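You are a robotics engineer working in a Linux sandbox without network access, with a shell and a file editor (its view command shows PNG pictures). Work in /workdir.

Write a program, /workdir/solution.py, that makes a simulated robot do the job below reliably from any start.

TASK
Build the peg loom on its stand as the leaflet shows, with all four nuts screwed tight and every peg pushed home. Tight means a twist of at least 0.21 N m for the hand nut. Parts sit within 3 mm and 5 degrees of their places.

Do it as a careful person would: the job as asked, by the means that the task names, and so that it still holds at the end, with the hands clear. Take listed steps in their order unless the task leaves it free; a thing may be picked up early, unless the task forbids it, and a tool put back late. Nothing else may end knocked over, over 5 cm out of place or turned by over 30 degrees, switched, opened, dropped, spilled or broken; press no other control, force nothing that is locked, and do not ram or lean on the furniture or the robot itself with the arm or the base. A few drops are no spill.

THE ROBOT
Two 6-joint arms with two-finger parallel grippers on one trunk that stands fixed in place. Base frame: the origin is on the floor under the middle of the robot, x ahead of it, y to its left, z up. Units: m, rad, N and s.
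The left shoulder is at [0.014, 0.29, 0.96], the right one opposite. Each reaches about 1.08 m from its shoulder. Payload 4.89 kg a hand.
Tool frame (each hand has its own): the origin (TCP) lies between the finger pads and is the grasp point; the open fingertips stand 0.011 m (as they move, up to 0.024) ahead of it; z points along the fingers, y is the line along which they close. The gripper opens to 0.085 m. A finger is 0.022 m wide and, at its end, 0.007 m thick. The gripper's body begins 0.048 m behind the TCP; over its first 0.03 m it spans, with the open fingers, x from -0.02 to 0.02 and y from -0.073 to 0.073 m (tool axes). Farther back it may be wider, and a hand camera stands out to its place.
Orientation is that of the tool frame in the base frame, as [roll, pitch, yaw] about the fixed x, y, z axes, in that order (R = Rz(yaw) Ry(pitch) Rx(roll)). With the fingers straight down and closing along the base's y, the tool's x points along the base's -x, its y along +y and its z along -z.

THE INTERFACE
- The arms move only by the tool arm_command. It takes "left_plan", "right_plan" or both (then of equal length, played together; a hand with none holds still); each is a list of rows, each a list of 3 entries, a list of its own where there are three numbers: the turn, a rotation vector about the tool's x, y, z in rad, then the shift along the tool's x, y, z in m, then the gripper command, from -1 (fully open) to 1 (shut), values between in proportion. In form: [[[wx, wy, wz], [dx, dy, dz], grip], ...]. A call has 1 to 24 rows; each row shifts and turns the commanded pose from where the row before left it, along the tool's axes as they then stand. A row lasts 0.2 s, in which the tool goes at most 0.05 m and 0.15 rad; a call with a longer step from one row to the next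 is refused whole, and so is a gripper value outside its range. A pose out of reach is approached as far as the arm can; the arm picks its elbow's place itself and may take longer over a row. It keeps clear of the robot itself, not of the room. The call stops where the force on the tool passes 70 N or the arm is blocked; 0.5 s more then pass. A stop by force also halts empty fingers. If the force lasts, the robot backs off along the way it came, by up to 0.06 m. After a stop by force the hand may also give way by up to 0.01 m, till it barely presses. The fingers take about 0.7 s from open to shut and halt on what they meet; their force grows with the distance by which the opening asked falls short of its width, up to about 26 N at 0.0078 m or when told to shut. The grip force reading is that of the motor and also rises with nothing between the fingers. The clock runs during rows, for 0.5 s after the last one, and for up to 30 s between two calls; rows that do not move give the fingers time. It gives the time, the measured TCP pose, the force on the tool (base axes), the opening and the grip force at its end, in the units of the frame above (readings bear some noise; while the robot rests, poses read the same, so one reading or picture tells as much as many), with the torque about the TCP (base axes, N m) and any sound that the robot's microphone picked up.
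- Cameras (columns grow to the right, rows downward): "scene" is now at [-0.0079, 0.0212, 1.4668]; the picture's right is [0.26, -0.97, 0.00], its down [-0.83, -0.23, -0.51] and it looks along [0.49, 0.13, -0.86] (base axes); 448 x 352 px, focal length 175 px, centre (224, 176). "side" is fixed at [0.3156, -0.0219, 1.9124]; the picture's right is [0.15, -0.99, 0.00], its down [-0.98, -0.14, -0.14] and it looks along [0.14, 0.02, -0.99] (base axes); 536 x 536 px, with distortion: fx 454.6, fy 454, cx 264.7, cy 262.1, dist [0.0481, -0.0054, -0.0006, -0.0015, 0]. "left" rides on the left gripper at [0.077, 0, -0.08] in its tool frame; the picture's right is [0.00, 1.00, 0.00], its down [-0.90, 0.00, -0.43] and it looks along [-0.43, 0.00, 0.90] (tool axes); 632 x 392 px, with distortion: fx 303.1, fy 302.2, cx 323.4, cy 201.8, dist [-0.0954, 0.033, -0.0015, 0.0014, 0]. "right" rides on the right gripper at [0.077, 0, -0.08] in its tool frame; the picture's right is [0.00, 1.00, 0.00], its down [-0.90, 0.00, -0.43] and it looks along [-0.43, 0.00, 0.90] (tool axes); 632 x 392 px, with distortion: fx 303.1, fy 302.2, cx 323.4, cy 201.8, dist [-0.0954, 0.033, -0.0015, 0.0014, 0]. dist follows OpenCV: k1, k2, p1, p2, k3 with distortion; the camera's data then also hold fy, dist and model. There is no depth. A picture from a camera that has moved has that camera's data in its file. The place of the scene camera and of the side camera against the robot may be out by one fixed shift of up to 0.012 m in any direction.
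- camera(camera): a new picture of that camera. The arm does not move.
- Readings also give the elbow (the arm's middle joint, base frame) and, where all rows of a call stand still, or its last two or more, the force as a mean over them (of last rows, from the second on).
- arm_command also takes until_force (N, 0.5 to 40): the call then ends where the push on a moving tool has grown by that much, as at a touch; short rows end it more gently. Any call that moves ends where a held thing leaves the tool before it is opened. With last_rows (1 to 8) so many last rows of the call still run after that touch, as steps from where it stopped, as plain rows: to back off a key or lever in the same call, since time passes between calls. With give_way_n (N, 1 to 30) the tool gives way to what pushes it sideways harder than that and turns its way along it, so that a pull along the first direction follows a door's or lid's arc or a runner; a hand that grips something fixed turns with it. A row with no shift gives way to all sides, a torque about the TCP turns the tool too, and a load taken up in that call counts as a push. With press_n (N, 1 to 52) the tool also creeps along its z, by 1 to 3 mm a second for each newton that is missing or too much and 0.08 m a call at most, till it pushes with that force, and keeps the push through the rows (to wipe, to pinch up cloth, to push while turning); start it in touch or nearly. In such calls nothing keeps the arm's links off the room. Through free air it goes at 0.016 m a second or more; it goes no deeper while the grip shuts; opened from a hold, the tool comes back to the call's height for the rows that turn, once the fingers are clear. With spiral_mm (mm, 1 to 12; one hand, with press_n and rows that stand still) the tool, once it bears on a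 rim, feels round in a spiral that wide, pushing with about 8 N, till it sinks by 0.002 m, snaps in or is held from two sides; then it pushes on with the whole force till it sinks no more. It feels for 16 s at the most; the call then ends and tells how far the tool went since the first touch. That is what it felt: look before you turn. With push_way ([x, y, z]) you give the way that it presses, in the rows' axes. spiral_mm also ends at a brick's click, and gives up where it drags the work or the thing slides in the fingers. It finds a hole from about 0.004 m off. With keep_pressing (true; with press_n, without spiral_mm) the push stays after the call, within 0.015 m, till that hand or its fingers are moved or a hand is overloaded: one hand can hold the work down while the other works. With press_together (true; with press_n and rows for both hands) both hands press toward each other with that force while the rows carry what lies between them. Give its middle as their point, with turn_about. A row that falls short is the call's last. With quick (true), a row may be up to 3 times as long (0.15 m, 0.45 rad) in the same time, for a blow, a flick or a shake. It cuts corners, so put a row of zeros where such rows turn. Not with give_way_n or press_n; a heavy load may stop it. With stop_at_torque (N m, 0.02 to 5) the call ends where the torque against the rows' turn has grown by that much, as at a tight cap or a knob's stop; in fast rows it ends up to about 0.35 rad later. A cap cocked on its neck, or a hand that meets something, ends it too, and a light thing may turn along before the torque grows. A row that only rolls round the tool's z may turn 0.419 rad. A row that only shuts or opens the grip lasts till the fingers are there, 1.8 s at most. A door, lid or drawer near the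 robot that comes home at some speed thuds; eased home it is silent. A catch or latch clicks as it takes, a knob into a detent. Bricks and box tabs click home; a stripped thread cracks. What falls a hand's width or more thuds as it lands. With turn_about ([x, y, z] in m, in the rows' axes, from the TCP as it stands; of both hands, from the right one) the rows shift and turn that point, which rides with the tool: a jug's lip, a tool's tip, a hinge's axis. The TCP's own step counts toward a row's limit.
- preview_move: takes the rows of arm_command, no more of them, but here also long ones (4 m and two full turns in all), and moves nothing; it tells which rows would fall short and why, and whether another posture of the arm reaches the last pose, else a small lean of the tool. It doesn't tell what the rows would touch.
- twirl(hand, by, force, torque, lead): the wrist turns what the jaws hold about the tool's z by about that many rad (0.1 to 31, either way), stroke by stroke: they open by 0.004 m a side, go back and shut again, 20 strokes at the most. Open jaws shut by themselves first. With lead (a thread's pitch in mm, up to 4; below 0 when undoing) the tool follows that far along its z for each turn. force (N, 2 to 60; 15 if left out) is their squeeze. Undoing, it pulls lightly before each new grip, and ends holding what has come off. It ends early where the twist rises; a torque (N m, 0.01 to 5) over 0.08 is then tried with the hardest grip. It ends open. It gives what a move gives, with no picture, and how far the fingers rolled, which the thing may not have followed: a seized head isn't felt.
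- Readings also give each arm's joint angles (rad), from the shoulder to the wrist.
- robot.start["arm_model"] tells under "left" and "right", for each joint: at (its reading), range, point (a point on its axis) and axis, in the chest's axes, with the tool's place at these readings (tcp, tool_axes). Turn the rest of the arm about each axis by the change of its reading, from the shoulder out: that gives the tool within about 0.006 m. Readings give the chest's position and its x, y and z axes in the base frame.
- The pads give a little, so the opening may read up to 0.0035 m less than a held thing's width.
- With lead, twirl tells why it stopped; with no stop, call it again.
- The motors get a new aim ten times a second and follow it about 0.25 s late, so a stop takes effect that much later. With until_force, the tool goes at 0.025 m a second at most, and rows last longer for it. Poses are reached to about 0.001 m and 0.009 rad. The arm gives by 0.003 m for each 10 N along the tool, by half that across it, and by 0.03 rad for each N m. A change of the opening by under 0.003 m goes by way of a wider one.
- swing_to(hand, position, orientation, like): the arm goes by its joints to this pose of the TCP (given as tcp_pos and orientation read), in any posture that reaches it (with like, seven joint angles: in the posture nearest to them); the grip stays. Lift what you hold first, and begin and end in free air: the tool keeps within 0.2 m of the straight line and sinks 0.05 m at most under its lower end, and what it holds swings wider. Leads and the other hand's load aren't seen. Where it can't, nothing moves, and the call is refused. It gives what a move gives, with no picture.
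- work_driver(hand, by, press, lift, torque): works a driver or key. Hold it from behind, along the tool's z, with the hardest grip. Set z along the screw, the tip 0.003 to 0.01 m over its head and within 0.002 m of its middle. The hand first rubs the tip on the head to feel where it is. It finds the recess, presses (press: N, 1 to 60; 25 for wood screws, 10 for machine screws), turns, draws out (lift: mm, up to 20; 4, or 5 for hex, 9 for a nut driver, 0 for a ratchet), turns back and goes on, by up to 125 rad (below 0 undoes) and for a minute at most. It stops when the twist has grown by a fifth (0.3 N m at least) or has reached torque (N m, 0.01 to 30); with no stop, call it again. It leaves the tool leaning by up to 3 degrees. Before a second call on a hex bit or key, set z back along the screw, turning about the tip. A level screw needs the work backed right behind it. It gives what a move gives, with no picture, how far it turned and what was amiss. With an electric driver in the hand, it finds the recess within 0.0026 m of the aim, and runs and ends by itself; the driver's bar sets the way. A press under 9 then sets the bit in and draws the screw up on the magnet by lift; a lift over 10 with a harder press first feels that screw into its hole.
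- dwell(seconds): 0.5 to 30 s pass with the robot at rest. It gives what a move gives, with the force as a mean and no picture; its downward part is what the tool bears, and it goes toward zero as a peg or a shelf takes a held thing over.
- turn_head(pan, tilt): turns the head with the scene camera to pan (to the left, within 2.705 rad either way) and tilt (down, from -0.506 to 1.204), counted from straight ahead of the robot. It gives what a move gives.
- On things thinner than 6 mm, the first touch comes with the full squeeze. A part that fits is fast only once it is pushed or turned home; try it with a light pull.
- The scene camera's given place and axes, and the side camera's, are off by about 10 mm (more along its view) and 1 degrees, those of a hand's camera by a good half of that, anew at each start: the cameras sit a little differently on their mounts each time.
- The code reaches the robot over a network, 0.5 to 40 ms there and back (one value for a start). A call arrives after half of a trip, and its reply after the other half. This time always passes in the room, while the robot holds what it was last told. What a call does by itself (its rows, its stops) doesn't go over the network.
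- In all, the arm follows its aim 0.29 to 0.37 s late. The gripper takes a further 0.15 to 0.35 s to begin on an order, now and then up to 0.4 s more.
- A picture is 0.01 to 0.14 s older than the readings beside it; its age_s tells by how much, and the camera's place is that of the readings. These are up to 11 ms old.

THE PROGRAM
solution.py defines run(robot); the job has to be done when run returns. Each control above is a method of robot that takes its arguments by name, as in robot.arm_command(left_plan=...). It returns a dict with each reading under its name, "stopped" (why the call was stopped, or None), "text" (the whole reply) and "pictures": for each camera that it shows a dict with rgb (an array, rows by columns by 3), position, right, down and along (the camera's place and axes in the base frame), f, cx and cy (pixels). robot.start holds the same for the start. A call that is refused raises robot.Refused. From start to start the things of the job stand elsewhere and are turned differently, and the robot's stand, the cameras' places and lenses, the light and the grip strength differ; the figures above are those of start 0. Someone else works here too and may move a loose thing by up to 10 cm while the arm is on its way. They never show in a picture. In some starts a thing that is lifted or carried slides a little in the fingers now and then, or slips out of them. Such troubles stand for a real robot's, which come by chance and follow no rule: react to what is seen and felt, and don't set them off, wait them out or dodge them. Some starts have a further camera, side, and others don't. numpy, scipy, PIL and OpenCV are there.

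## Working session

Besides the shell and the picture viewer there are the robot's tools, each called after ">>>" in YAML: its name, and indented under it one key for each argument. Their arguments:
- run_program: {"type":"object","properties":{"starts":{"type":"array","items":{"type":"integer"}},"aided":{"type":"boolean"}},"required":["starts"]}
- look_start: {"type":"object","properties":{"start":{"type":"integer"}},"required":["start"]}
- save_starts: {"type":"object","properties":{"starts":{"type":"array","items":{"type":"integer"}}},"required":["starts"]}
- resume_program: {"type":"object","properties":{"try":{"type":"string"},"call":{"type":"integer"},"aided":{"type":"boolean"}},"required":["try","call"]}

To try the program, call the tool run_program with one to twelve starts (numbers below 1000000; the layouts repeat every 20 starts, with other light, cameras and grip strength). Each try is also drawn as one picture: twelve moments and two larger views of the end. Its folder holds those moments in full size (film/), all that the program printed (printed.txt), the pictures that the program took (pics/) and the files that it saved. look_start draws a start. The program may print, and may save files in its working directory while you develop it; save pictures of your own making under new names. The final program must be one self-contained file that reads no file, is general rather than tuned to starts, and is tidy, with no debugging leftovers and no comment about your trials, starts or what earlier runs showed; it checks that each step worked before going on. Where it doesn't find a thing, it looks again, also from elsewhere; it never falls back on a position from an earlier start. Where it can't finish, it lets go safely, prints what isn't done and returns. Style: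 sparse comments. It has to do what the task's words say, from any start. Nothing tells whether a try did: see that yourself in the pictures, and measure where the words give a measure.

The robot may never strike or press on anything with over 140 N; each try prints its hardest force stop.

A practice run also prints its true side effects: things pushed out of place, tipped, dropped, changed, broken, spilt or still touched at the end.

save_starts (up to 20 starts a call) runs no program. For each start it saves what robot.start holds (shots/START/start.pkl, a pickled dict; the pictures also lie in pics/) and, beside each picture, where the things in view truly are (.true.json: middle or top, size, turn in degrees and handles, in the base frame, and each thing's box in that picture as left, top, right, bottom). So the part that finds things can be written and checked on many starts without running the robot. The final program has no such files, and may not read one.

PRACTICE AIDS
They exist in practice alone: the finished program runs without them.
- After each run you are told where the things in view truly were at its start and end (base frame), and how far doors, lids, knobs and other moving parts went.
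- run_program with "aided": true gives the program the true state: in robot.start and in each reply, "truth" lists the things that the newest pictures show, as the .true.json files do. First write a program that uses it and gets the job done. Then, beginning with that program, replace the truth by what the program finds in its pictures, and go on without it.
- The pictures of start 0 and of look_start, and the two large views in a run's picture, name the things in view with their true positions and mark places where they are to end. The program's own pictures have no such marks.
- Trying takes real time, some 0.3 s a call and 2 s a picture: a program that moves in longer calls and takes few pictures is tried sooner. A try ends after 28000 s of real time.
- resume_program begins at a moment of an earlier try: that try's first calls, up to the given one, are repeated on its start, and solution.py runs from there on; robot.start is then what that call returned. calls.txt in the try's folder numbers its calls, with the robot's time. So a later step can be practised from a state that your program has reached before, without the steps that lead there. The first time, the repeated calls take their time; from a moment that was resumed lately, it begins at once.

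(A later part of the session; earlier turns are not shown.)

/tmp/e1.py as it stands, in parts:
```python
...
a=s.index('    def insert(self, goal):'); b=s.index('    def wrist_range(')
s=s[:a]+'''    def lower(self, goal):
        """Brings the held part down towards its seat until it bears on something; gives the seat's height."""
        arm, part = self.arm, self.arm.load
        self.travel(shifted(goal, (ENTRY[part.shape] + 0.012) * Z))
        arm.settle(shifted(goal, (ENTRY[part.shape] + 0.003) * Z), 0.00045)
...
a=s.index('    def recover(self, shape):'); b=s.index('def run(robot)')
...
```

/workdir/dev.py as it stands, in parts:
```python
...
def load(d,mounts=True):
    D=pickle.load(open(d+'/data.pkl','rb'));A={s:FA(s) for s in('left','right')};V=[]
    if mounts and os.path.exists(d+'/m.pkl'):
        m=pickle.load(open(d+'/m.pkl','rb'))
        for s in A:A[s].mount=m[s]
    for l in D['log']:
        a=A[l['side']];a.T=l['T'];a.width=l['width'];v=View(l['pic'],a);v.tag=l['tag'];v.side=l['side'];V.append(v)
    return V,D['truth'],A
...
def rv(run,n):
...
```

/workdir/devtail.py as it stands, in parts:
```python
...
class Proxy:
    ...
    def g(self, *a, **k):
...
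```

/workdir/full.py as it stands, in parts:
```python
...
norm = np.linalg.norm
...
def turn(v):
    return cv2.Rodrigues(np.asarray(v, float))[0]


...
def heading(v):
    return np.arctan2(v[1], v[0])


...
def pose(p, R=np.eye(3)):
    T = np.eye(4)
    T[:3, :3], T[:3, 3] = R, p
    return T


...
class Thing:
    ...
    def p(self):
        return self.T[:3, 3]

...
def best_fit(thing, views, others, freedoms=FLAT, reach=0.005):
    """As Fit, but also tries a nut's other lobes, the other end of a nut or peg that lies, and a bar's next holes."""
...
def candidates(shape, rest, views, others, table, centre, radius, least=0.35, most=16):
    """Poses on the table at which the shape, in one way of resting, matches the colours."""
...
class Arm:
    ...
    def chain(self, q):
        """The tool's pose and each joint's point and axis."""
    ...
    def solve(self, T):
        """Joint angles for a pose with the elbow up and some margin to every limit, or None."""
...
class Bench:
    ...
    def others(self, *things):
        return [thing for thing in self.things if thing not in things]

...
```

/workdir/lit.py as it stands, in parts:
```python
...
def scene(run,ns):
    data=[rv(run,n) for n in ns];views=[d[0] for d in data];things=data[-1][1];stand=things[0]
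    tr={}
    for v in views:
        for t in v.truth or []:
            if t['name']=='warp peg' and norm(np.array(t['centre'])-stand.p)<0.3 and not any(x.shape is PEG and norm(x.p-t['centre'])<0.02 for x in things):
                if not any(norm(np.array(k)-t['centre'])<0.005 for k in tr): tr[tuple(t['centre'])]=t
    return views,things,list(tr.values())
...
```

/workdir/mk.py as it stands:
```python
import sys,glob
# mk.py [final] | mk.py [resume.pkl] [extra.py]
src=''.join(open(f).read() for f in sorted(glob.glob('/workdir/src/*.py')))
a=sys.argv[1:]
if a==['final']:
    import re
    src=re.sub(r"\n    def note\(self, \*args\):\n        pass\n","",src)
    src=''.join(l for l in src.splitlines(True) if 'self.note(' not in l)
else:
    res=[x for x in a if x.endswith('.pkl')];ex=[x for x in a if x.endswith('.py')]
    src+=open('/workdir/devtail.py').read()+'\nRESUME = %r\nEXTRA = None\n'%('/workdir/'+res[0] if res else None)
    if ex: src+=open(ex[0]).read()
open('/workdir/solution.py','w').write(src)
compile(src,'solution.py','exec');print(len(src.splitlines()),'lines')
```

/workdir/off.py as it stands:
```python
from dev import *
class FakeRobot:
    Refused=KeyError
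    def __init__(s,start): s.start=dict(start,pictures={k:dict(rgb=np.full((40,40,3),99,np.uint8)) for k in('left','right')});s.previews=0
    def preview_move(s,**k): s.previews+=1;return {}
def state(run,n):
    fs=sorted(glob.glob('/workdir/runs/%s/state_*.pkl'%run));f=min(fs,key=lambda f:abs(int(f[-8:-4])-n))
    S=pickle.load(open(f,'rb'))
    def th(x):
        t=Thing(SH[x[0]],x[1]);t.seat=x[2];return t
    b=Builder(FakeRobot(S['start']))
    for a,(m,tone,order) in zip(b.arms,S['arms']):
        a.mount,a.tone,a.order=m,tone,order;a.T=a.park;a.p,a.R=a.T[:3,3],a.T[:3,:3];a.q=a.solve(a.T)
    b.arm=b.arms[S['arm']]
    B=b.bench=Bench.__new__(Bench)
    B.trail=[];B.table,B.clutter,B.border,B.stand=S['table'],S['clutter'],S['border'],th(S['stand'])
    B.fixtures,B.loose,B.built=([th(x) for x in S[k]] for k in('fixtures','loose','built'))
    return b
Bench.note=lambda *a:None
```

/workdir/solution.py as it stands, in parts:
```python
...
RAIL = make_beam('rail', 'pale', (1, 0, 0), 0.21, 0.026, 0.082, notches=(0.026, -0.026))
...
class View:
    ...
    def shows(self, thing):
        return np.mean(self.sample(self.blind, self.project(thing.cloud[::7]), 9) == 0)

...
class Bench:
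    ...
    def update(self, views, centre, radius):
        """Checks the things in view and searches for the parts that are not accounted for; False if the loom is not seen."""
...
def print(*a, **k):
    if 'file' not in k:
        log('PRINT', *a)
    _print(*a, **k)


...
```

View /workdir/v/a.png

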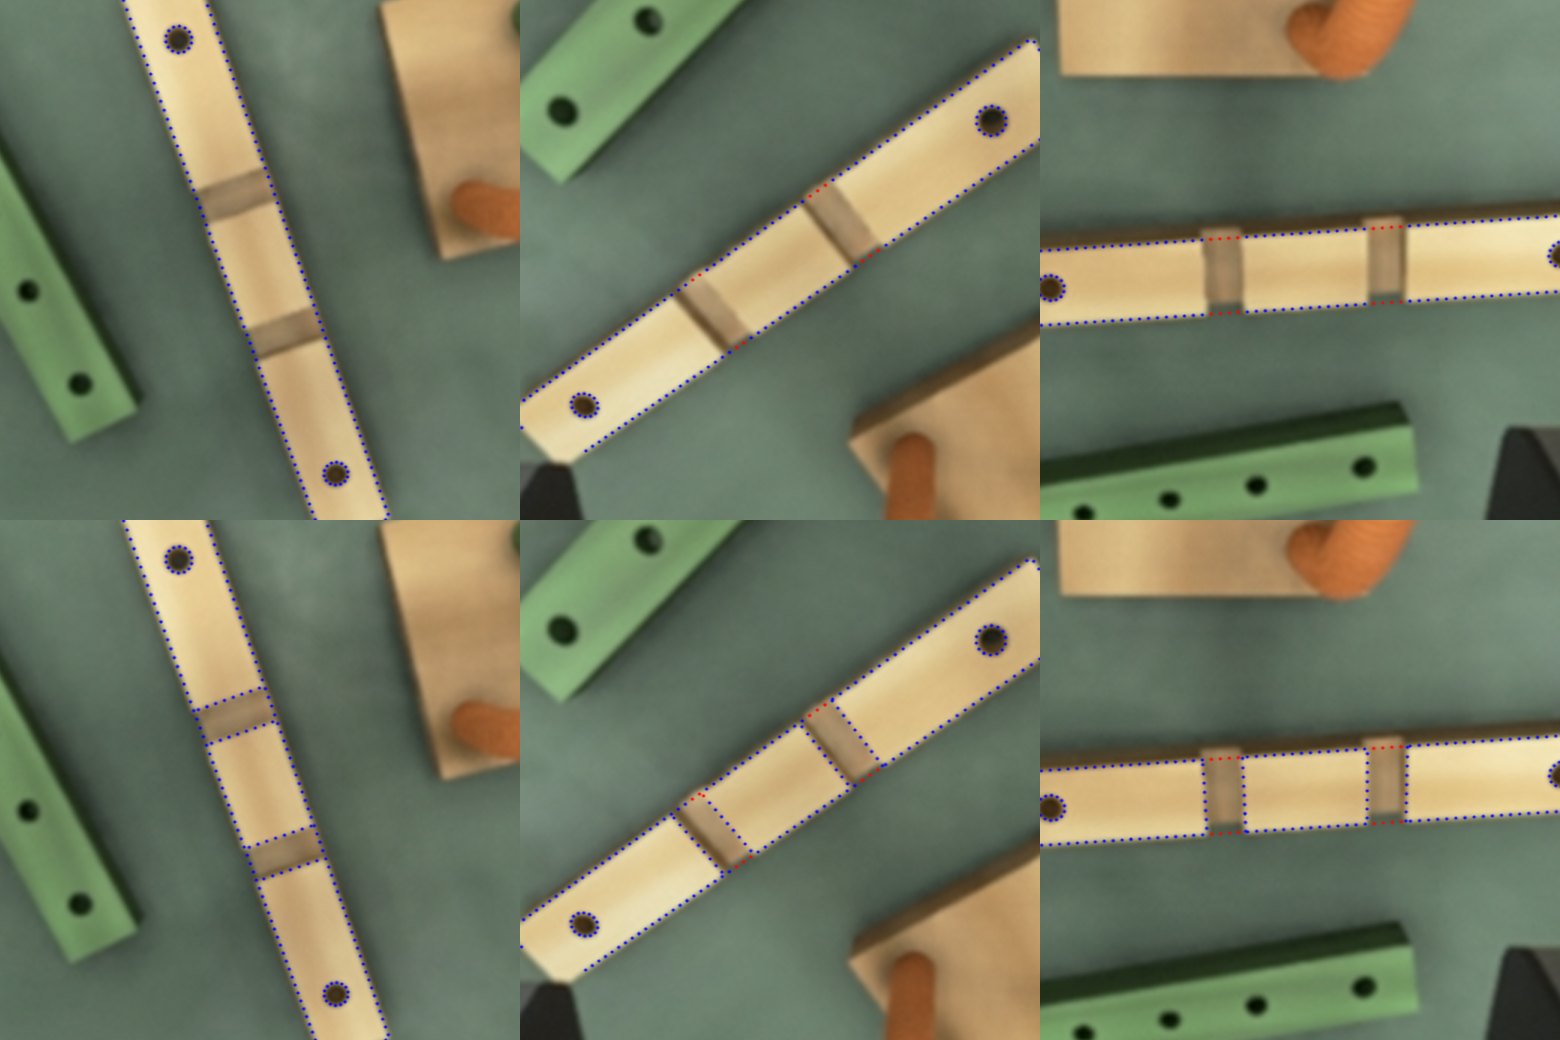

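```bash
cd /workdir && cat > t33.py <<'E'
from off import *
for n in (93,99,101,103,117):
    v,things,ld=rv('041_start164',n)
    print(n,[(t.p,t.T[2,2]) for t in things if t.shape is RAIL])
b=state('041_start164',103);B=b.bench
part=[t for t in B.loose if t.shape is RAIL][0]
B.loose.remove(part)
V=[rv('041_start164',n)[0] for n in (93,95,97)]
B.update(V,part.p,0.28);print([(t.p,t.T[2,2]) for t in B.things if t.shape is RAIL])
V=[rv('041_start164',n)[0] for n in (99,101,103)]
print([v.shows(part) for v in V])
B.update(V,B.stand.p,0.28);print([(t.p,t.T[2,2]) for t in B.things if t.shape is RAIL])
E
python t33.py; tail -75 runs/041_start164/solution.py
```

```text
93 [(array([0.4257, 0.1486, 0.769 ]), np.float64(1.0))]
99 [(array([0.4257, 0.1486, 0.769 ]), np.float64(1.0)), (array([0.5106, 0.5077, 0.749 ]), np.float64(-1.0))]
101 [(array([0.4257, 0.1486, 0.769 ]), np.float64(1.0)), (array([0.5106, 0.5077, 0.749 ]), np.float64(-1.0))]
103 [(array([0.4257, 0.1486, 0.769 ]), np.float64(1.0)), (array([0.5106, 0.5077, 0.749 ]), np.float64(-1.0))]
117 [(array([0.4259, 0.1483, 0.769 ]), np.float64(1.0)), (array([0.5106, 0.5077, 0.749 ]), np.float64(-1.0))]
[(array([0.4259, 0.1483, 0.769 ]), np.float64(1.0)), (array([0.5107, 0.5077, 0.749 ]), np.float64(1.0))]
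[np.float64(0.0), np.float64(0.0), np.float64(0.0)]
[(array([0.4259, 0.1483, 0.769 ]), np.float64(1.0)), (array([0.5107, 0.5077, 0.749 ]), np.float64(1.0))]
    todo = SC.get('skew', {}).get(shape)
    f = todo.pop(0) if todo else None
    if f:
        pivot = apply(goal @ arm.hold, f[0] * STUD_SPAN[shape] * X)
        goal = pose(pivot, turn(f[1] * Z)) @ pose(-pivot) @ goal
        log('SKEW', f, 'axis', (goal @ arm.hold)[:3, 0])
    return goal


if SC.get('noswivel'):
    Builder.swivel = lambda *a: None


def follow(self, path):
    if DROP and self.load:
        f = DROP.pop()
        rows = self.rows(path) + [[[0, 0, 0], [0, 0, 0], 1.0] for _ in range(4)]
        k = int(f * len(path))
        for row in rows[k:]:
            row[2] = 1 - 2 * (self.width + 0.015) / 0.085
        self.play(rows[:k + 4])
        log('DROPPED', self.load.shape.name, self.p * 1000)
        self.grip(0)
        raise Trouble('injected')
    return _follow(self, path)


Builder.prepare, Builder.aim, Arm.follow = prepare, aim, follow


_withdraw = Builder.withdraw


def withdraw(self):
    rng = np.random.default_rng(START)
    for shape, count in SC.get('litter', ()):
        spots = [(rng.uniform(-0.01, 0.01), rng.uniform(-0.07, -0.02)), (rng.uniform(-0.01, 0.01), rng.uniform(0.02, 0.07)),
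                 (rng.choice([-0.05, 0, 0.05]) + rng.uniform(-0.005, 0.005), 0.1), (rng.choice([-0.05, 0, 0.05]) + rng.uniform(-0.005, 0.005), -0.1)]
        for k in rng.permutation(4)[:count]:
            try:
                p = apply(self.bench.stand.T, [*spots[k], rng.uniform(0.09, 0.11)])
                part = None
                for _ in range(3):
                    part = part or self.fetch(shape, pose(p))
                arm = self.arm
                self.lift()
                tilt = rng.choice([0, 0.25, 0.5, 0.7])
                options = [(rng.random() * 3, pose(p, tool(a, tilt)) @ pose(-arm.hold[:3, 3])) for a in np.arange(12) * np.pi / 6]
                self.travel(next(self.ranked(arm, options, arm.width + 0.012, part, 0.02)))
                arm.load = None
                self.bench.loose.remove(part)
                arm.grip(arm.width + 0.02)
                log('LITTER', shape.name, np.array(spots[k]) * 1000, tilt)
                arm.step(shifted(arm.T, 0.04 * Z))
            except Exception:
                log(traceback.format_exc())
                self.free_hand()
        log('ROUND')
        p = self.bench.stand.p
        self.bench.measure_loom(self.look_at(p + np.r_[rng.uniform(-0.08, 0.08, 2), 0], 3))
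        self.bench.measure_loom(self.look_at(p, 3))
        self.look_at(p, 2, VANTAGES[3:])
        self.look_at(p, 4, CLOSE_VANTAGES)
        log('ROUND END')
    _withdraw(self)


Builder.withdraw = withdraw


if SC.get('force'):
    _extract, _uncover = Builder.extract, Builder.uncover
    both = lambda self, part: sum(t.shape is ROD for t in self.bench.built) == 2 and any(t.shape is ROD and cKDTree(t.cloud).query(part.p)[0] < 0.04 for t in self.bench.built)
    Builder.extract = lambda self, part: False if both(self, part) else _extract(self, part)
    Builder.uncover = lambda self, part: False if both(self, part) else _uncover(self, part)
```

```bash
cd /workdir && grep -n "SCEN\|SC = \|SC=" runs/041_start164/solution.py | cut -c1-1500; cat scen.sh; cat x_scen.py 2>/dev/null | head -90; ls *.py | tr '\n' ' '
```

```text
2096:SCENARIOS = 'SCEN = {160: dict(steps=R_+B_+N_[:1]+D_+P_[:4], force=1, drops={PEG:[None,(0.0,0.02,0.075,0,0.6),None,(0.0,-0.03,0.075,0,0.6)]}, limit=4800), 161: dict(steps=R_+B_+N_[:1]+D_+P_[:9], force=1, drops={PEG:[None]*7+[(0.0,0.0,0.085,0,0.5)]}, limit=4800), 162: dict(steps=R_+B_+N_[:1]+D_+P_[:4], drops={PEG:[(-0.05,0.0,0.075,0,0.5),None,(0.0,0.03,0.075,0,0.6),None,(0.0,-0.02,0.075,0,0.6)]}, limit=4800), 163: dict(steps=R_+B_+N_, drops={NUT:[(0.0,-0.1,0.08),None,None,(-0.045,0.03,0.08)]}, limit=4800), 164: dict(steps=R_+B_+N_[:2]+D_+P_[:2], drops={ROD:[(0.0,0.0,0.11,0.7),None,(0.01,0.02,0.1,0.15)]}, limit=4800)}'
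2101:exec(SCENARIOS)
2102:SC = SCEN.get(START, dict(steps=STEPS[:], limit=5400))
#!/bin/bash
# scen.sh 'dict text'
python - "$1" <<'P'
import sys
open('/tmp/hook.py','w').write('\nSCENARIOS = %r\n'%('SCEN = '+sys.argv[1])+open('/workdir/x5.py').read())
P
python mk.py /tmp/hook.py
base.py cal0.py collect.py dev.py devtail.py e10.py e11.py e12.py e13.py e14.py e2_applied.py e7.py e8.py e9.py ed.py full.py kin.py lg.py lint.py lit.py meas.py mk.py mont.py off.py p0.py p1.py p2.py p3.py p4.py showdata.py showlog.py solution.py t1.py t10.py t11.py t12.py t13.py t14.py t15.py t16.py t17.py t18.py t19.py t2.py t20.py t21.py t22.py t23.py t24.py t25.py t26.py t27.py t28.py t29.py t3.py t30.py t31.py t32.py t33.py t34.py t35.py t36.py t37.py t38.py t39.py t4.py t40.py t41.py t42.py t43.py t44.py t45.py t46.py t47.py t48.py t49.py t5.py t50.py t6.py t7.py t8.py t9.py x1.py x2.py x3.py x4.py x5.py 
```

```bash
cd /workdir && cat > t32.py <<'E'
from off import *
b=state('041_start164',103);B=b.bench
part=[t for t in B.loose if t.shape is RAIL][0]
V=[rv('041_start164',n)[0] for n in (93,95,97)]
rng=np.random.default_rng(0)
for k in range(12):
  c=np.array([0.5096,0.5146,0.8])+rng.uniform(-0.002,0.002,3)
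  for rest in RAIL.rests[::3]:
    for s,T in candidates(RAIL,rest,V,B.others(part),B.table,c,0.28,most=6)[:1]:
        f=best_fit(Thing(RAIL,T),V,B.others(part));print(k,rest[2,2].round(),'%.2f'%s,T[:3,3],'%.3f'%heading(T[:3,0]),f.p,'%.2f %.2f %.2f'%(f.quality,f.marks,f.score),f.good)
E
python t32.py
```

```text
0 1.0 0.82 [0.5181 0.5097 0.749 ] 0.076 [0.5107 0.5077 0.749 ] 0.93 0.98 0.72 True
0 -1.0 0.82 [0.5181 0.5097 0.749 ] 0.076 [0.5106 0.5077 0.749 ] 0.93 0.98 0.58 True
1 1.0 0.87 [0.5117 0.5079 0.749 ] 0.076 [0.5107 0.5077 0.749 ] 0.93 0.98 0.72 True
1 -1.0 0.87 [0.5117 0.5079 0.749 ] 0.076 [0.5106 0.5077 0.749 ] 0.93 0.98 0.59 True
2 1.0 0.87 [0.51   0.5075 0.749 ] 0.076 [0.5107 0.5077 0.749 ] 0.93 0.98 0.72 True
2 -1.0 0.87 [0.51   0.5075 0.749 ] 0.076 [0.5106 0.5077 0.749 ] 0.93 0.98 0.59 True
3 1.0 0.87 [0.5113 0.5079 0.749 ] 0.076 [0.5107 0.5077 0.749 ] 0.93 0.98 0.72 True
3 -1.0 0.87 [0.5113 0.5079 0.749 ] 0.076 [0.5106 0.5077 0.749 ] 0.93 0.98 0.59 True
4 1.0 0.86 [0.515  0.5087 0.749 ] 0.076 [0.5107 0.5077 0.749 ] 0.93 0.98 0.72 True
4 -1.0 0.86 [0.515  0.5087 0.749 ] 0.076 [0.5106 0.5077 0.749 ] 0.93 0.98 0.59 True
5 1.0 0.87 [0.5123 0.5081 0.749 ] 0.076 [0.5107 0.5077 0.749 ] 0.93 0.98 0.72 True
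5 -1.0 0.87 [0.5123 0.5081 0.749 ] 0.076 [0.5106 0.5077 0.749 ] 0.93 0.98 0.58 True
6 1.0 0.83 [0.5088 0.5063 0.749 ] 0.076 [0.5107 0.5077 0.749 ] 0.93 0.98 0.72 True
6 -1.0 0.83 [0.5088 0.5063 0.749 ] 0.076 [0.5106 0.5077 0.749 ] 0.93 0.98 0.58 True
7 1.0 0.86 [0.5081 0.5073 0.749 ] 0.076 [0.5107 0.5077 0.749 ] 0.93 0.98 0.72 True
7 -1.0 0.86 [0.5081 0.5073 0.749 ] 0.076 [0.5106 0.5077 0.749 ] 0.93 0.98 0.58 True
8 1.0 0.82 [0.5101 0.5061 0.749 ] 0.076 [0.5107 0.5077 0.749 ] 0.93 0.98 0.72 True
8 -1.0 0.82 [0.5101 0.5061 0.749 ] 0.076 [0.5106 0.5077 0.749 ] 0.93 0.98 0.59 True
9 1.0 0.86 [0.5115 0.5073 0.749 ] 0.076 [0.5107 0.5077 0.749 ] 0.93 0.98 0.72 True
9 -1.0 0.86 [0.5115 0.5073 0.749 ] 0.076 [0.5106 0.5077 0.749 ] 0.93 0.98 0.58 True
10 1.0 0.83 [0.5104 0.5062 0.749 ] 0.076 [0.5107 0.5077 0.749 ] 0.93 0.98 0.72 True
10 -1.0 0.83 [0.5104 0.5062 0.749 ] 0.076 [0.5106 0.5077 0.749 ] 0.93 0.98 0.58 True
11 1.0 0.85 [0.5105 0.5067 0.749 ] 0.076 [0.5107 0.5077 0.749 ] 0.93 0.98 0.72 True
11 -1.0 0.85 [0.5105 0.5067 0.749 ] 0.076 [0.5106 0.5077 0.749 ] 0.93 0.98 0.59 True
```

```bash
cd /workdir && cat > t32.py <<'E'
from off import *
b=state('041_start164',103);B=b.bench
part=[t for t in B.loose if t.shape is RAIL][0]
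V=[rv('041_start164',n)[0] for n in (93,95,97)]
for dx in np.arange(-0.016,0.0161,0.002):
  out=[]
  for R in (turn(np.pi*X),np.eye(3)):
    f=best_fit(Thing(RAIL,part.T@pose(dx*X,R)),V,B.others(part));out.append('%2.0f %5.1f %.2f %.2f %.2f %s'%(f.T[2,2],1000*(f.p-part.p)[0],f.quality,f.marks,f.score,f.good))
  print('%.3f'%dx,out)
E
python t32.py; for r in runs/04*_start*; do grep -h -A0 "seated" $r/log.txt | head -4; done | awk '{print $6}' | sort | uniq -c | head -20
```

```text
-0.016 [' 1 -14.4 0.77 0.01 -0.22 False', '-1 -14.2 0.78 0.02 0.02 False']
-0.014 [' 1  -8.5 0.80 0.02 -0.19 False', '-1 -11.3 0.79 0.02 0.03 False']
-0.012 [' 1  -8.5 0.81 0.02 -0.19 False', '-1  -5.2 0.82 0.12 0.10 False']
-0.010 [' 1  -8.5 0.81 0.02 -0.19 False', '-1  -0.0 0.93 0.98 0.58 True']
-0.008 [' 1   0.1 0.93 0.98 0.72 True', '-1  -0.0 0.93 0.98 0.59 True']
-0.006 [' 1   0.1 0.93 0.98 0.72 True', '-1   0.0 0.93 0.98 0.58 True']
-0.004 [' 1   0.1 0.93 0.98 0.72 True', '-1  -0.0 0.93 0.98 0.59 True']
-0.002 [' 1   0.1 0.93 0.98 0.72 True', '-1  -0.0 0.93 0.98 0.59 True']
0.000 [' 1   0.1 0.93 0.98 0.72 True', '-1  -0.0 0.93 0.98 0.59 True']
0.002 [' 1   0.1 0.93 0.98 0.72 True', '-1  -0.0 0.93 0.98 0.59 True']
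0.004 [' 1   0.1 0.93 0.98 0.72 True', '-1  -0.0 0.93 0.98 0.59 True']
0.006 [' 1   0.1 0.93 0.98 0.72 True', '-1  -0.0 0.93 0.98 0.58 True']
0.008 [' 1   0.1 0.93 0.98 0.72 True', '-1  -0.0 0.93 0.98 0.59 True']
0.010 [' 1   9.6 0.81 0.19 -0.05 False', '-1  -0.0 0.93 0.98 0.58 True']
0.012 [' 1   9.6 0.81 0.19 -0.05 False', '-1  11.5 0.81 0.02 0.04 False']
0.014 [' 1   9.6 0.81 0.19 -0.04 False', '-1  12.1 0.80 0.02 0.04 False']
0.016 [' 1   9.6 0.81 0.19 -0.05 False', '-1  17.9 0.78 0.03 0.03 False']
     36 
      1 m0.91
     31 m0.95
      5 m0.96
```

```bash
cd /workdir && python - <<'E'
import cv2,glob,numpy as np
ims=[]
for s in range(20):
    f=sorted(glob.glob('shots/%d/pics/*scene*.png'%(100+s)))[0]
    im=cv2.imread(f);im=cv2.resize(im,(400,314));cv2.putText(im,str(s),(5,20),0,0.7,(0,0,255),2);ims.append(im)
cv2.imwrite('v/a.png',np.vstack([np.hstack(ims[i:i+5]) for i in range(0,20,5)]))
E
```

```text
(no output)
```

View /workdir/v/a.png

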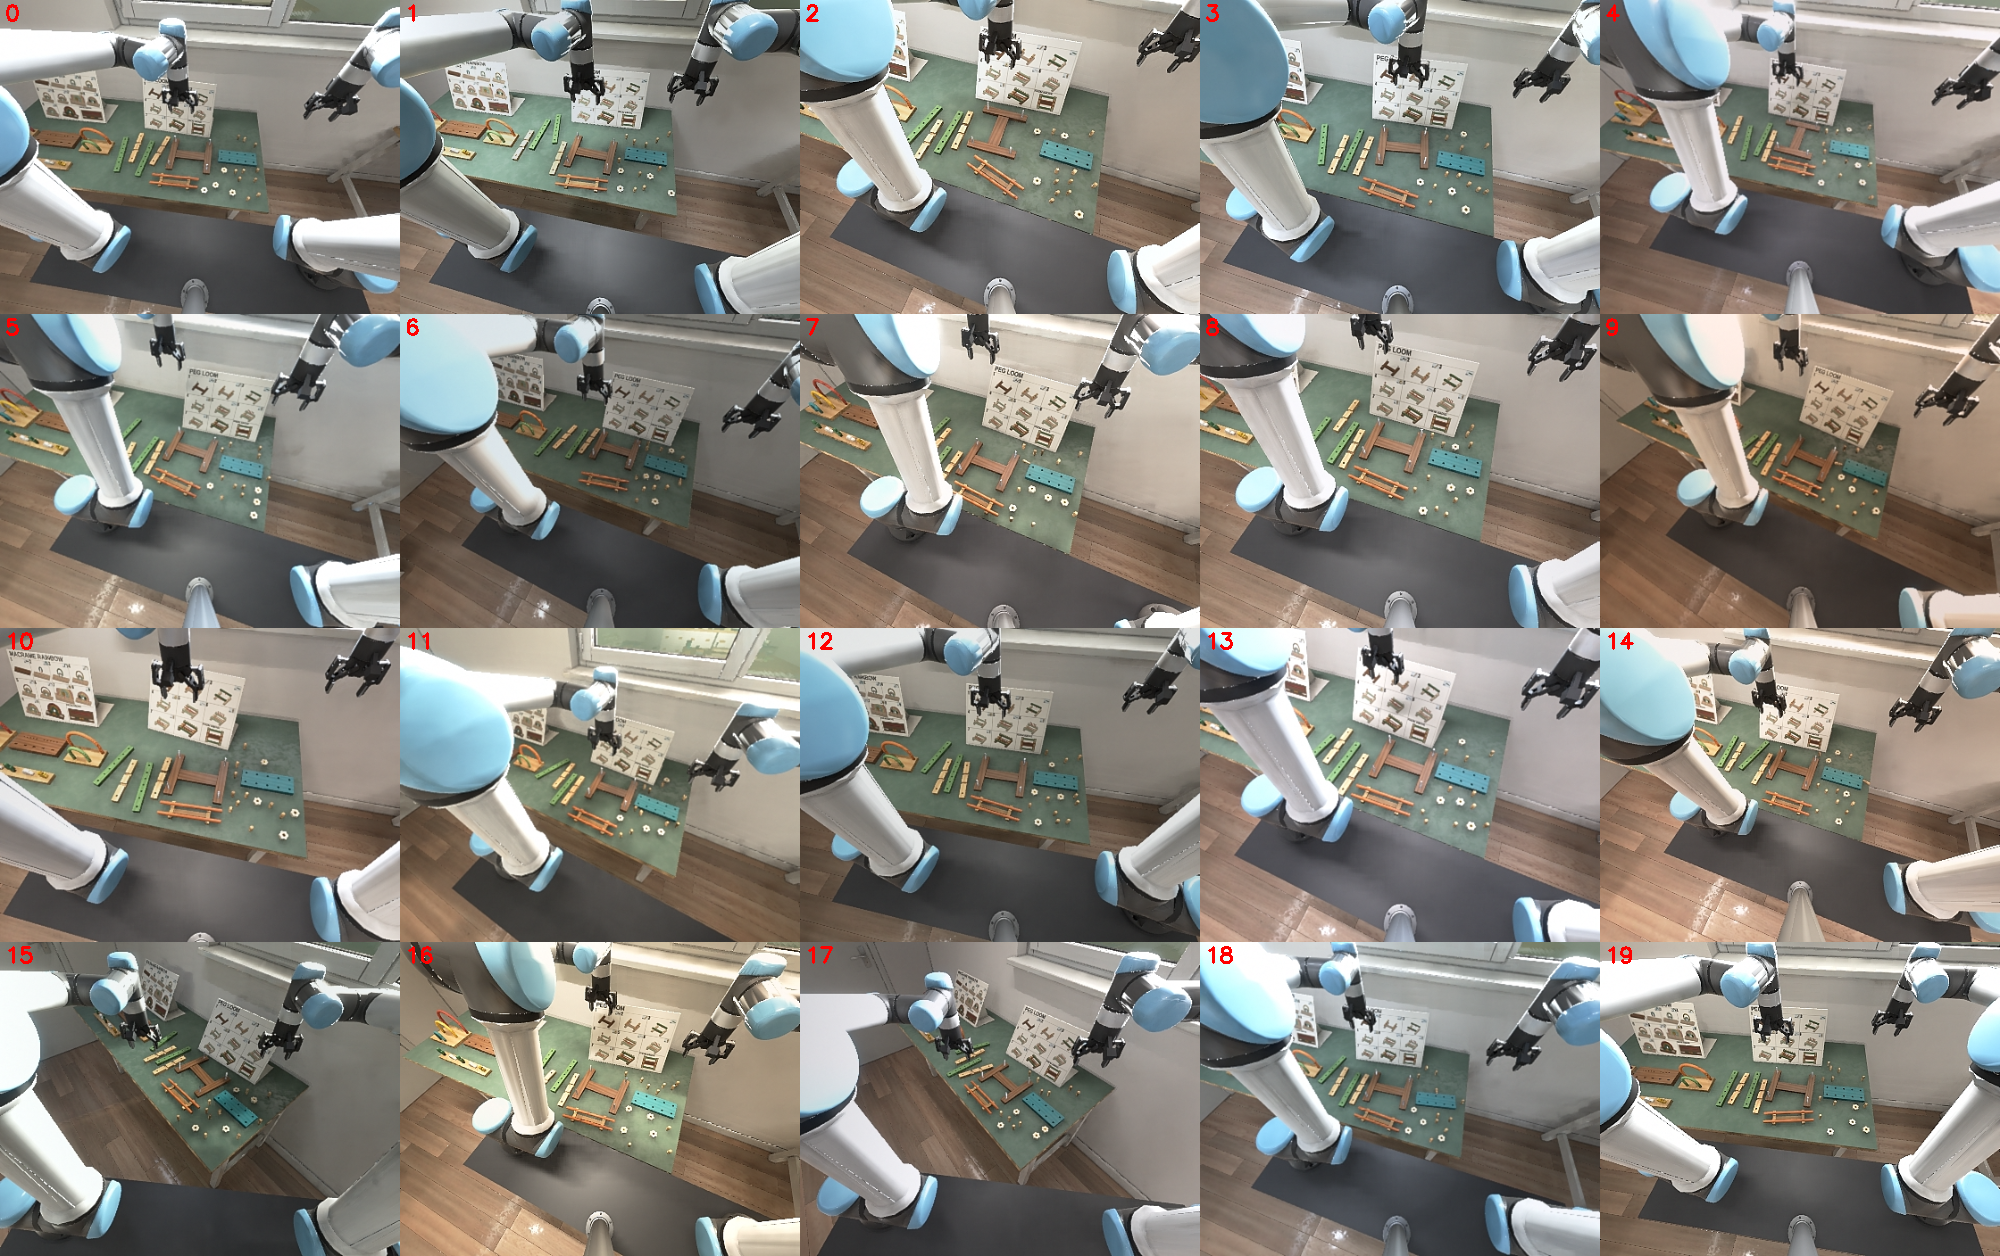

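```bash
cd /workdir && python - <<'E'
import cv2,json,numpy as np
a=cv2.imread('start0/pics/000_scene.png');b=cv2.imread('start0/pics/000_side.png')
print(a.shape,b.shape)
print(json.load(open('start0/pics/000_scene.json')));print(json.load(open('start0/pics/000_side.json')))
import glob
print(glob.glob('shots/100/pics/*'))
a=cv2.imread(glob.glob('shots/0/pics/*scene.png')[0]);b=cv2.imread(glob.glob('shots/0/pics/*side.png')[0])
a=cv2.resize(a,None,fx=2,fy=2,interpolation=cv2.INTER_CUBIC);b=cv2.resize(b,None,fx=2,fy=2,interpolation=cv2.INTER_CUBIC)
out=np.zeros((b.shape[0],a.shape[1]+b.shape[1],3),np.uint8);out[:a.shape[0],:a.shape[1]]=a;out[:,a.shape[1]:]=b
cv2.imwrite('v/a.png',out)
E
```

```text
(352, 448, 3) (536, 536, 3)
{'position': [-0.0079, 0.0212, 1.4668], 'right': [0.262, -0.9651, 0.0], 'down': [-0.8318, -0.2258, -0.5071], 'along': [0.4894, 0.1329, -0.8619], 'f': 175.3, 'cx': 224.0, 'cy': 176.0, 'age_s': 0.02}
{'position': [0.3156, -0.0219, 1.9124], 'right': [0.146, -0.9893, 0.0], 'down': [-0.9796, -0.1446, -0.1399], 'along': [0.1384, 0.0204, -0.9902], 'f': 454.6, 'cx': 264.7, 'cy': 262.1, 'fy': 454.0, 'dist': [0.0481, -0.0054, -0.0006, -0.0015, 0], 'model': 'radial', 'age_s': 0.072}
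['shots/100/pics/000_scene.png', 'shots/100/pics/000_left.json', 'shots/100/pics/000_left.png', 'shots/100/pics/000_side.true.json', 'shots/100/pics/000_scene.json', 'shots/100/pics/000_scene.true.json', 'shots/100/pics/000_right.true.json', 'shots/100/pics/000_right.png', 'shots/100/pics/000_left.true.json', 'shots/100/pics/000_side.json', 'shots/100/pics/000_right.json', 'shots/100/pics/000_side.png']
```

View /workdir/v/a.png

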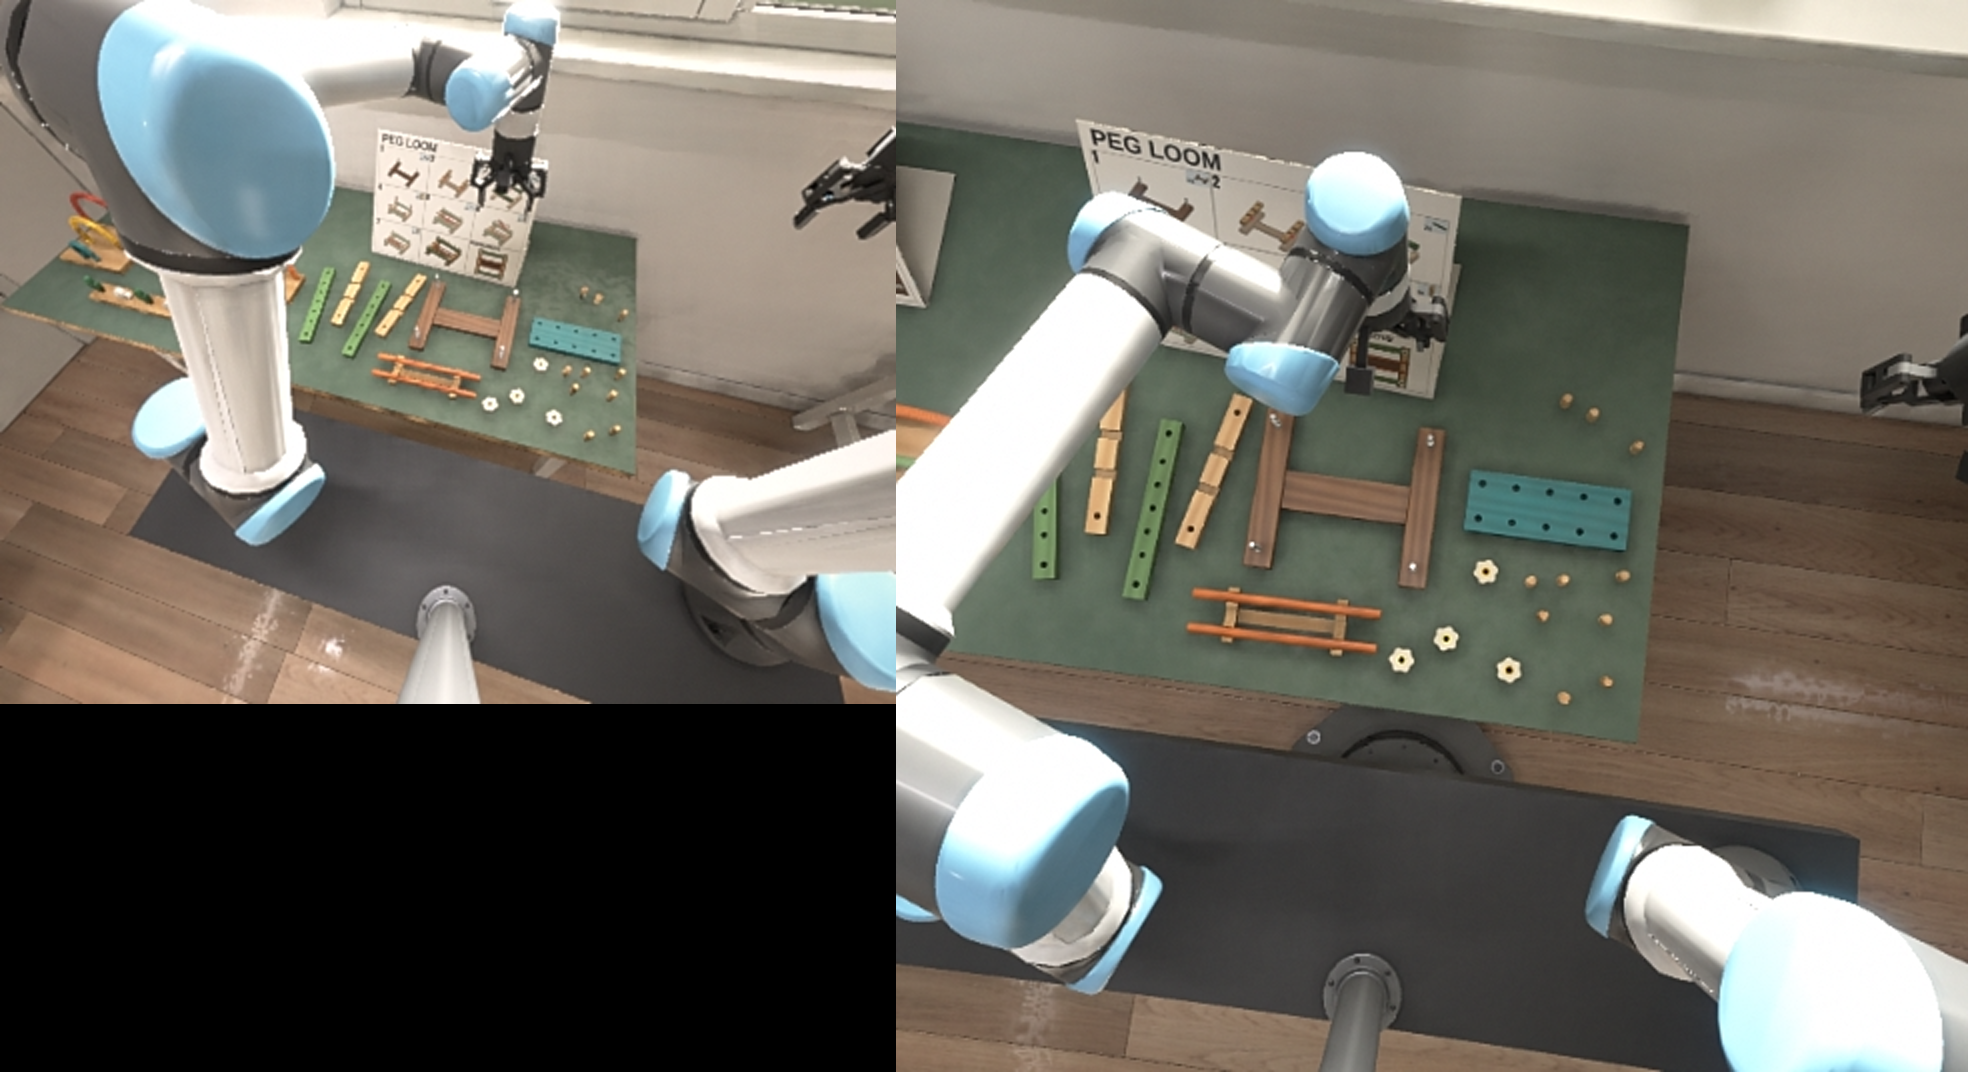

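```bash
cd /workdir && cat > t33.py <<'E'
import json,glob,numpy as np
def ray(name,u,v):
    c=json.load(open(glob.glob('shots/0/pics/*_%s.json'%name)[0]))
    d=np.array(c['along'])+(u/2-c['cx'])/c['f']*np.array(c['right'])+(v/2-c['cy'])/c['f']*np.array(c['down'])
    return np.array(c['position']),d
def meet(a,b):
    (p,d),(q,e)=ray('scene',*a),ray('side',*b)
    t=np.linalg.solve(np.c_[d[::2],-e[::2]],(q-p)[::2]);return (p+t[0]*d).round(3)
print('sill top',meet((700,64),(1700-896,34)),'sill low',meet((700,84),(1700-896,52)),'table corner',meet((636,238),(1689-896,225)))
E
python t33.py
cat > t34.py <<'E'
from off import *
def wall(B):
    (cx,cy),(w,h),a=cv2.minAreaRect(B.border)
    ring=B.border[:,0].astype(float)
    H=ConvexHull(ring);eq=H.equations;L=norm(ring[H.simplices[:,0]]-ring[H.simplices[:,1]],axis=1)
    k=np.argmax(L*(eq[:,2]<0)*(eq[:,0]>0.5)*(-eq[:,2]>B.stand.p[:2]@eq[:,:2].T+0.1))
    return eq[k],L[k]
for d in sorted(glob.glob('runs/03[5-9]_start*')+glob.glob('runs/04*_start*')):
    run=d[5:]
    if not glob.glob(d+'/state_*'): continue
    b=state(run,0);B=b.bench
    eq,L=wall(B);worst=(9,)
    for f in sorted(glob.glob(d+'/view_*.pkl')):
        D=pickle.load(open(f,'rb'));arm=b.arms[D['side']=='right'];q=arm.solve(D['T'])
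        if q is None: continue
        J=arm.chain(q)[1][2:];g=-(J[:,:2]@eq[:2]+eq[2])
        worst=min(worst,(round(g.min(),3),int(f[-8:-4]),round(J[g.argmin(),2],2)))
    print(run,int(run.split('start')[1])%20,eq.round(2),'L %.2f'%L,'stand %.2f'%-(B.stand.p[:2]@eq[:2]+eq[2]),'part %.2f'%min(-(t.p[:2]@eq[:2]+eq[2]) for t in B.loose),worst)
E
python t34.py
```

```text
sill top [ 0.89  -0.226  1.173] sill low [ 0.898 -0.246  1.14 ] table corner [ 0.947 -0.309  0.728]
036_start15 15 [ 0.71 -0.71 -0.87] L 0.90 stand 0.39 part 0.23 (np.float64(0.255), 39, np.float64(1.14))
036_start21 1 [ 1.    0.   -0.97] L 1.09 stand 0.45 part 0.24 (np.float64(0.335), 108, np.float64(1.06))
036_start22 2 [ 1.   -0.01 -0.87] L 0.62 stand 0.39 part 0.27 (np.float64(0.234), 892, np.float64(1.11))
036_start24 4 [ 1.   -0.01 -0.92] L 0.89 stand 0.39 part 0.23 (np.float64(0.291), 95, np.float64(1.08))
036_start3 3 [ 1.    0.   -0.87] L 1.09 stand 0.40 part 0.07 (np.float64(0.073), 337, np.float64(1.06))
036_start33 13 [ 1.   -0.01 -0.87] L 0.95 stand 0.44 part 0.23 (np.float64(0.259), 7, np.float64(1.29))
036_start46 6 [ 1.    0.   -0.97] L 1.09 stand 0.40 part 0.30 (np.float64(0.261), 507, np.float64(1.03))
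036_start49 9 [ 1.    0.   -0.92] L 1.07 stand 0.44 part 0.21 (np.float64(0.314), 12, np.float64(1.29))
037_start60 0 [ 1.    0.   -0.92] L 1.07 stand 0.43 part 0.26 (np.float64(0.152), 286, np.float64(1.11))
037_start61 1 [ 1.    0.   -0.97] L 1.09 stand 0.45 part 0.24 (np.float64(0.134), 111, np.float64(1.11))
037_start64 4 [ 1.   -0.01 -0.92] L 1.04 stand 0.39 part 0.23 (np.float64(0.28), 308, np.float64(1.11))
037_start65 5 [ 1.   -0.01 -0.87] L 1.04 stand 0.39 part 0.28 (np.float64(0.131), 295, np.float64(1.11))
037_start69 9 [ 1.    0.   -0.92] L 1.07 stand 0.44 part 0.21 (np.float64(0.122), 311, np.float64(1.1))
037_start71 11 [ 1.    0.   -0.97] L 1.04 stand 0.41 part 0.20 (np.float64(0.097), 213, np.float64(1.03))
037_start73 13 [ 1.    0.   -0.87] L 0.94 stand 0.44 part 0.23 (np.float64(0.267), 12, np.float64(1.29))
037_start74 14 [ 1.   -0.01 -0.87] L 1.01 stand 0.42 part 0.24 (np.float64(0.193), 835, np.float64(1.24))
037_start78 18 [ 1.   -0.01 -0.92] L 0.80 stand 0.44 part 0.22 (np.float64(0.207), 820, np.float64(1.08))
038_start62 2 [ 1.    0.   -0.87] L 1.12 stand 0.39 part 0.27 (np.float64(0.263), 12, np.float64(1.29))
038_start63 3 [ 1.    0.   -0.87] L 1.08 stand 0.40 part 0.24 (np.float64(0.267), 12, np.float64(1.29))
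038_start66 6 [ 1.    0.   -0.97] L 1.09 stand 0.40 part 0.30 (np.float64(0.301), 215, np.float64(1.0))
038_start67 7 [ 1.   -0.01 -0.87] L 0.58 stand 0.45 part 0.23 (np.float64(0.26), 7, np.float64(1.29))
038_start68 8 [ 1.   -0.01 -0.87] L 1.02 stand 0.41 part 0.21 (np.float64(0.134), 181, np.float64(1.1))
038_start70 10 [ 1.   -0.01 -0.92] L 0.92 stand 0.45 part 0.24 (np.float64(0.306), 198, np.float64(0.99))
038_start71 11 [ 1.    0.01 -0.97] L 0.89 stand 0.41 part 0.20 (np.float64(0.318), 283, np.float64(1.01))
038_start72 12 [ 1.    0.01 -0.92] L 1.01 stand 0.43 part 0.25 (np.float64(0.248), 286, np.float64(1.0))
038_start75 15 [ 0.7  -0.71 -0.87] L 0.98 stand 0.39 part 0.22 (np.float64(0.251), 39, np.float64(1.14))
040_start90 10 [ 1.    0.   -0.92] L 1.09 stand 0.45 part 0.24 (np.float64(0.241), 534, np.float64(1.0))
040_start91 11 [ 1.    0.   -0.97] L 1.06 stand 0.40 part 0.20 (np.float64(0.251), 478, np.float64(1.0))
040_start92 12 [ 1.    0.01 -0.92] L 1.04 stand 0.43 part 0.25 (np.float64(0.174), 633, np.float64(1.11))
040_start93 13 [ 1.    0.   -0.87] L 1.04 stand 0.44 part 0.23 (np.float64(0.235), 187, np.float64(0.99))
040_start94 14 [ 1.   -0.01 -0.87] L 1.01 stand 0.42 part 0.24 (np.float64(0.205), 882, np.float64(1.11))
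040_start95 15 [ 0.7  -0.71 -0.87] L 0.82 stand 0.39 part 0.22 (np.float64(0.221), 750, np.float64(1.01))
040_start96 16 [ 1.    0.   -0.87] L 1.08 stand 0.44 part 0.25 (np.float64(0.268), 12, np.float64(1.29))
040_start97 17 [ 0.71 -0.7  -0.87] L 0.73 stand 0.44 part 0.21 (np.float64(0.149), 819, np.float64(1.24))
040_start99 19 [ 1.    0.   -0.92] L 0.95 stand 0.41 part 0.22 (np.float64(0.221), 695, np.float64(1.0))
041_start160 0 [ 1.   -0.01 -0.92] L 1.07 stand 0.43 part 0.26 (np.float64(0.205), 385, np.float64(1.24))
041_start161 1 [ 1.    0.   -0.97] L 1.09 stand 0.45 part 0.24 (np.float64(0.2), 555, np.float64(1.11))
041_start162 2 [ 1.   -0.01 -0.87] L 0.62 stand 0.39 part 0.27 (np.float64(0.236), 837, np.float64(1.06))
041_start163 3 [ 1.    0.   -0.87] L 1.07 stand 0.40 part 0.24 (np.float64(0.248), 329, np.float64(0.99))
041_start164 4 [ 1.   -0.01 -0.92] L 1.05 stand 0.39 part 0.23 (np.float64(0.311), 12, np.float64(1.29))
041_start165 5 [ 1.    0.   -0.87] L 0.58 stand 0.39 part 0.28 (np.float64(0.263), 163, np.float64(1.11))
041_start166 6 [ 1.    0.   -0.97] L 1.09 stand 0.40 part 0.30 (np.float64(0.296), 252, np.float64(0.99))
041_start167 7 [ 1.    0.   -0.87] L 1.09 stand 0.45 part 0.23 (np.float64(0.15), 464, np.float64(1.04))
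041_start168 8 [ 1.   -0.01 -0.87] L 1.02 stand 0.41 part 0.21 (np.float64(0.208), 770, np.float64(1.0))
041_start169 9 [ 1.    0.   -0.92] L 1.07 stand 0.44 part 0.21 (np.float64(0.217), 408, np.float64(0.99))
```

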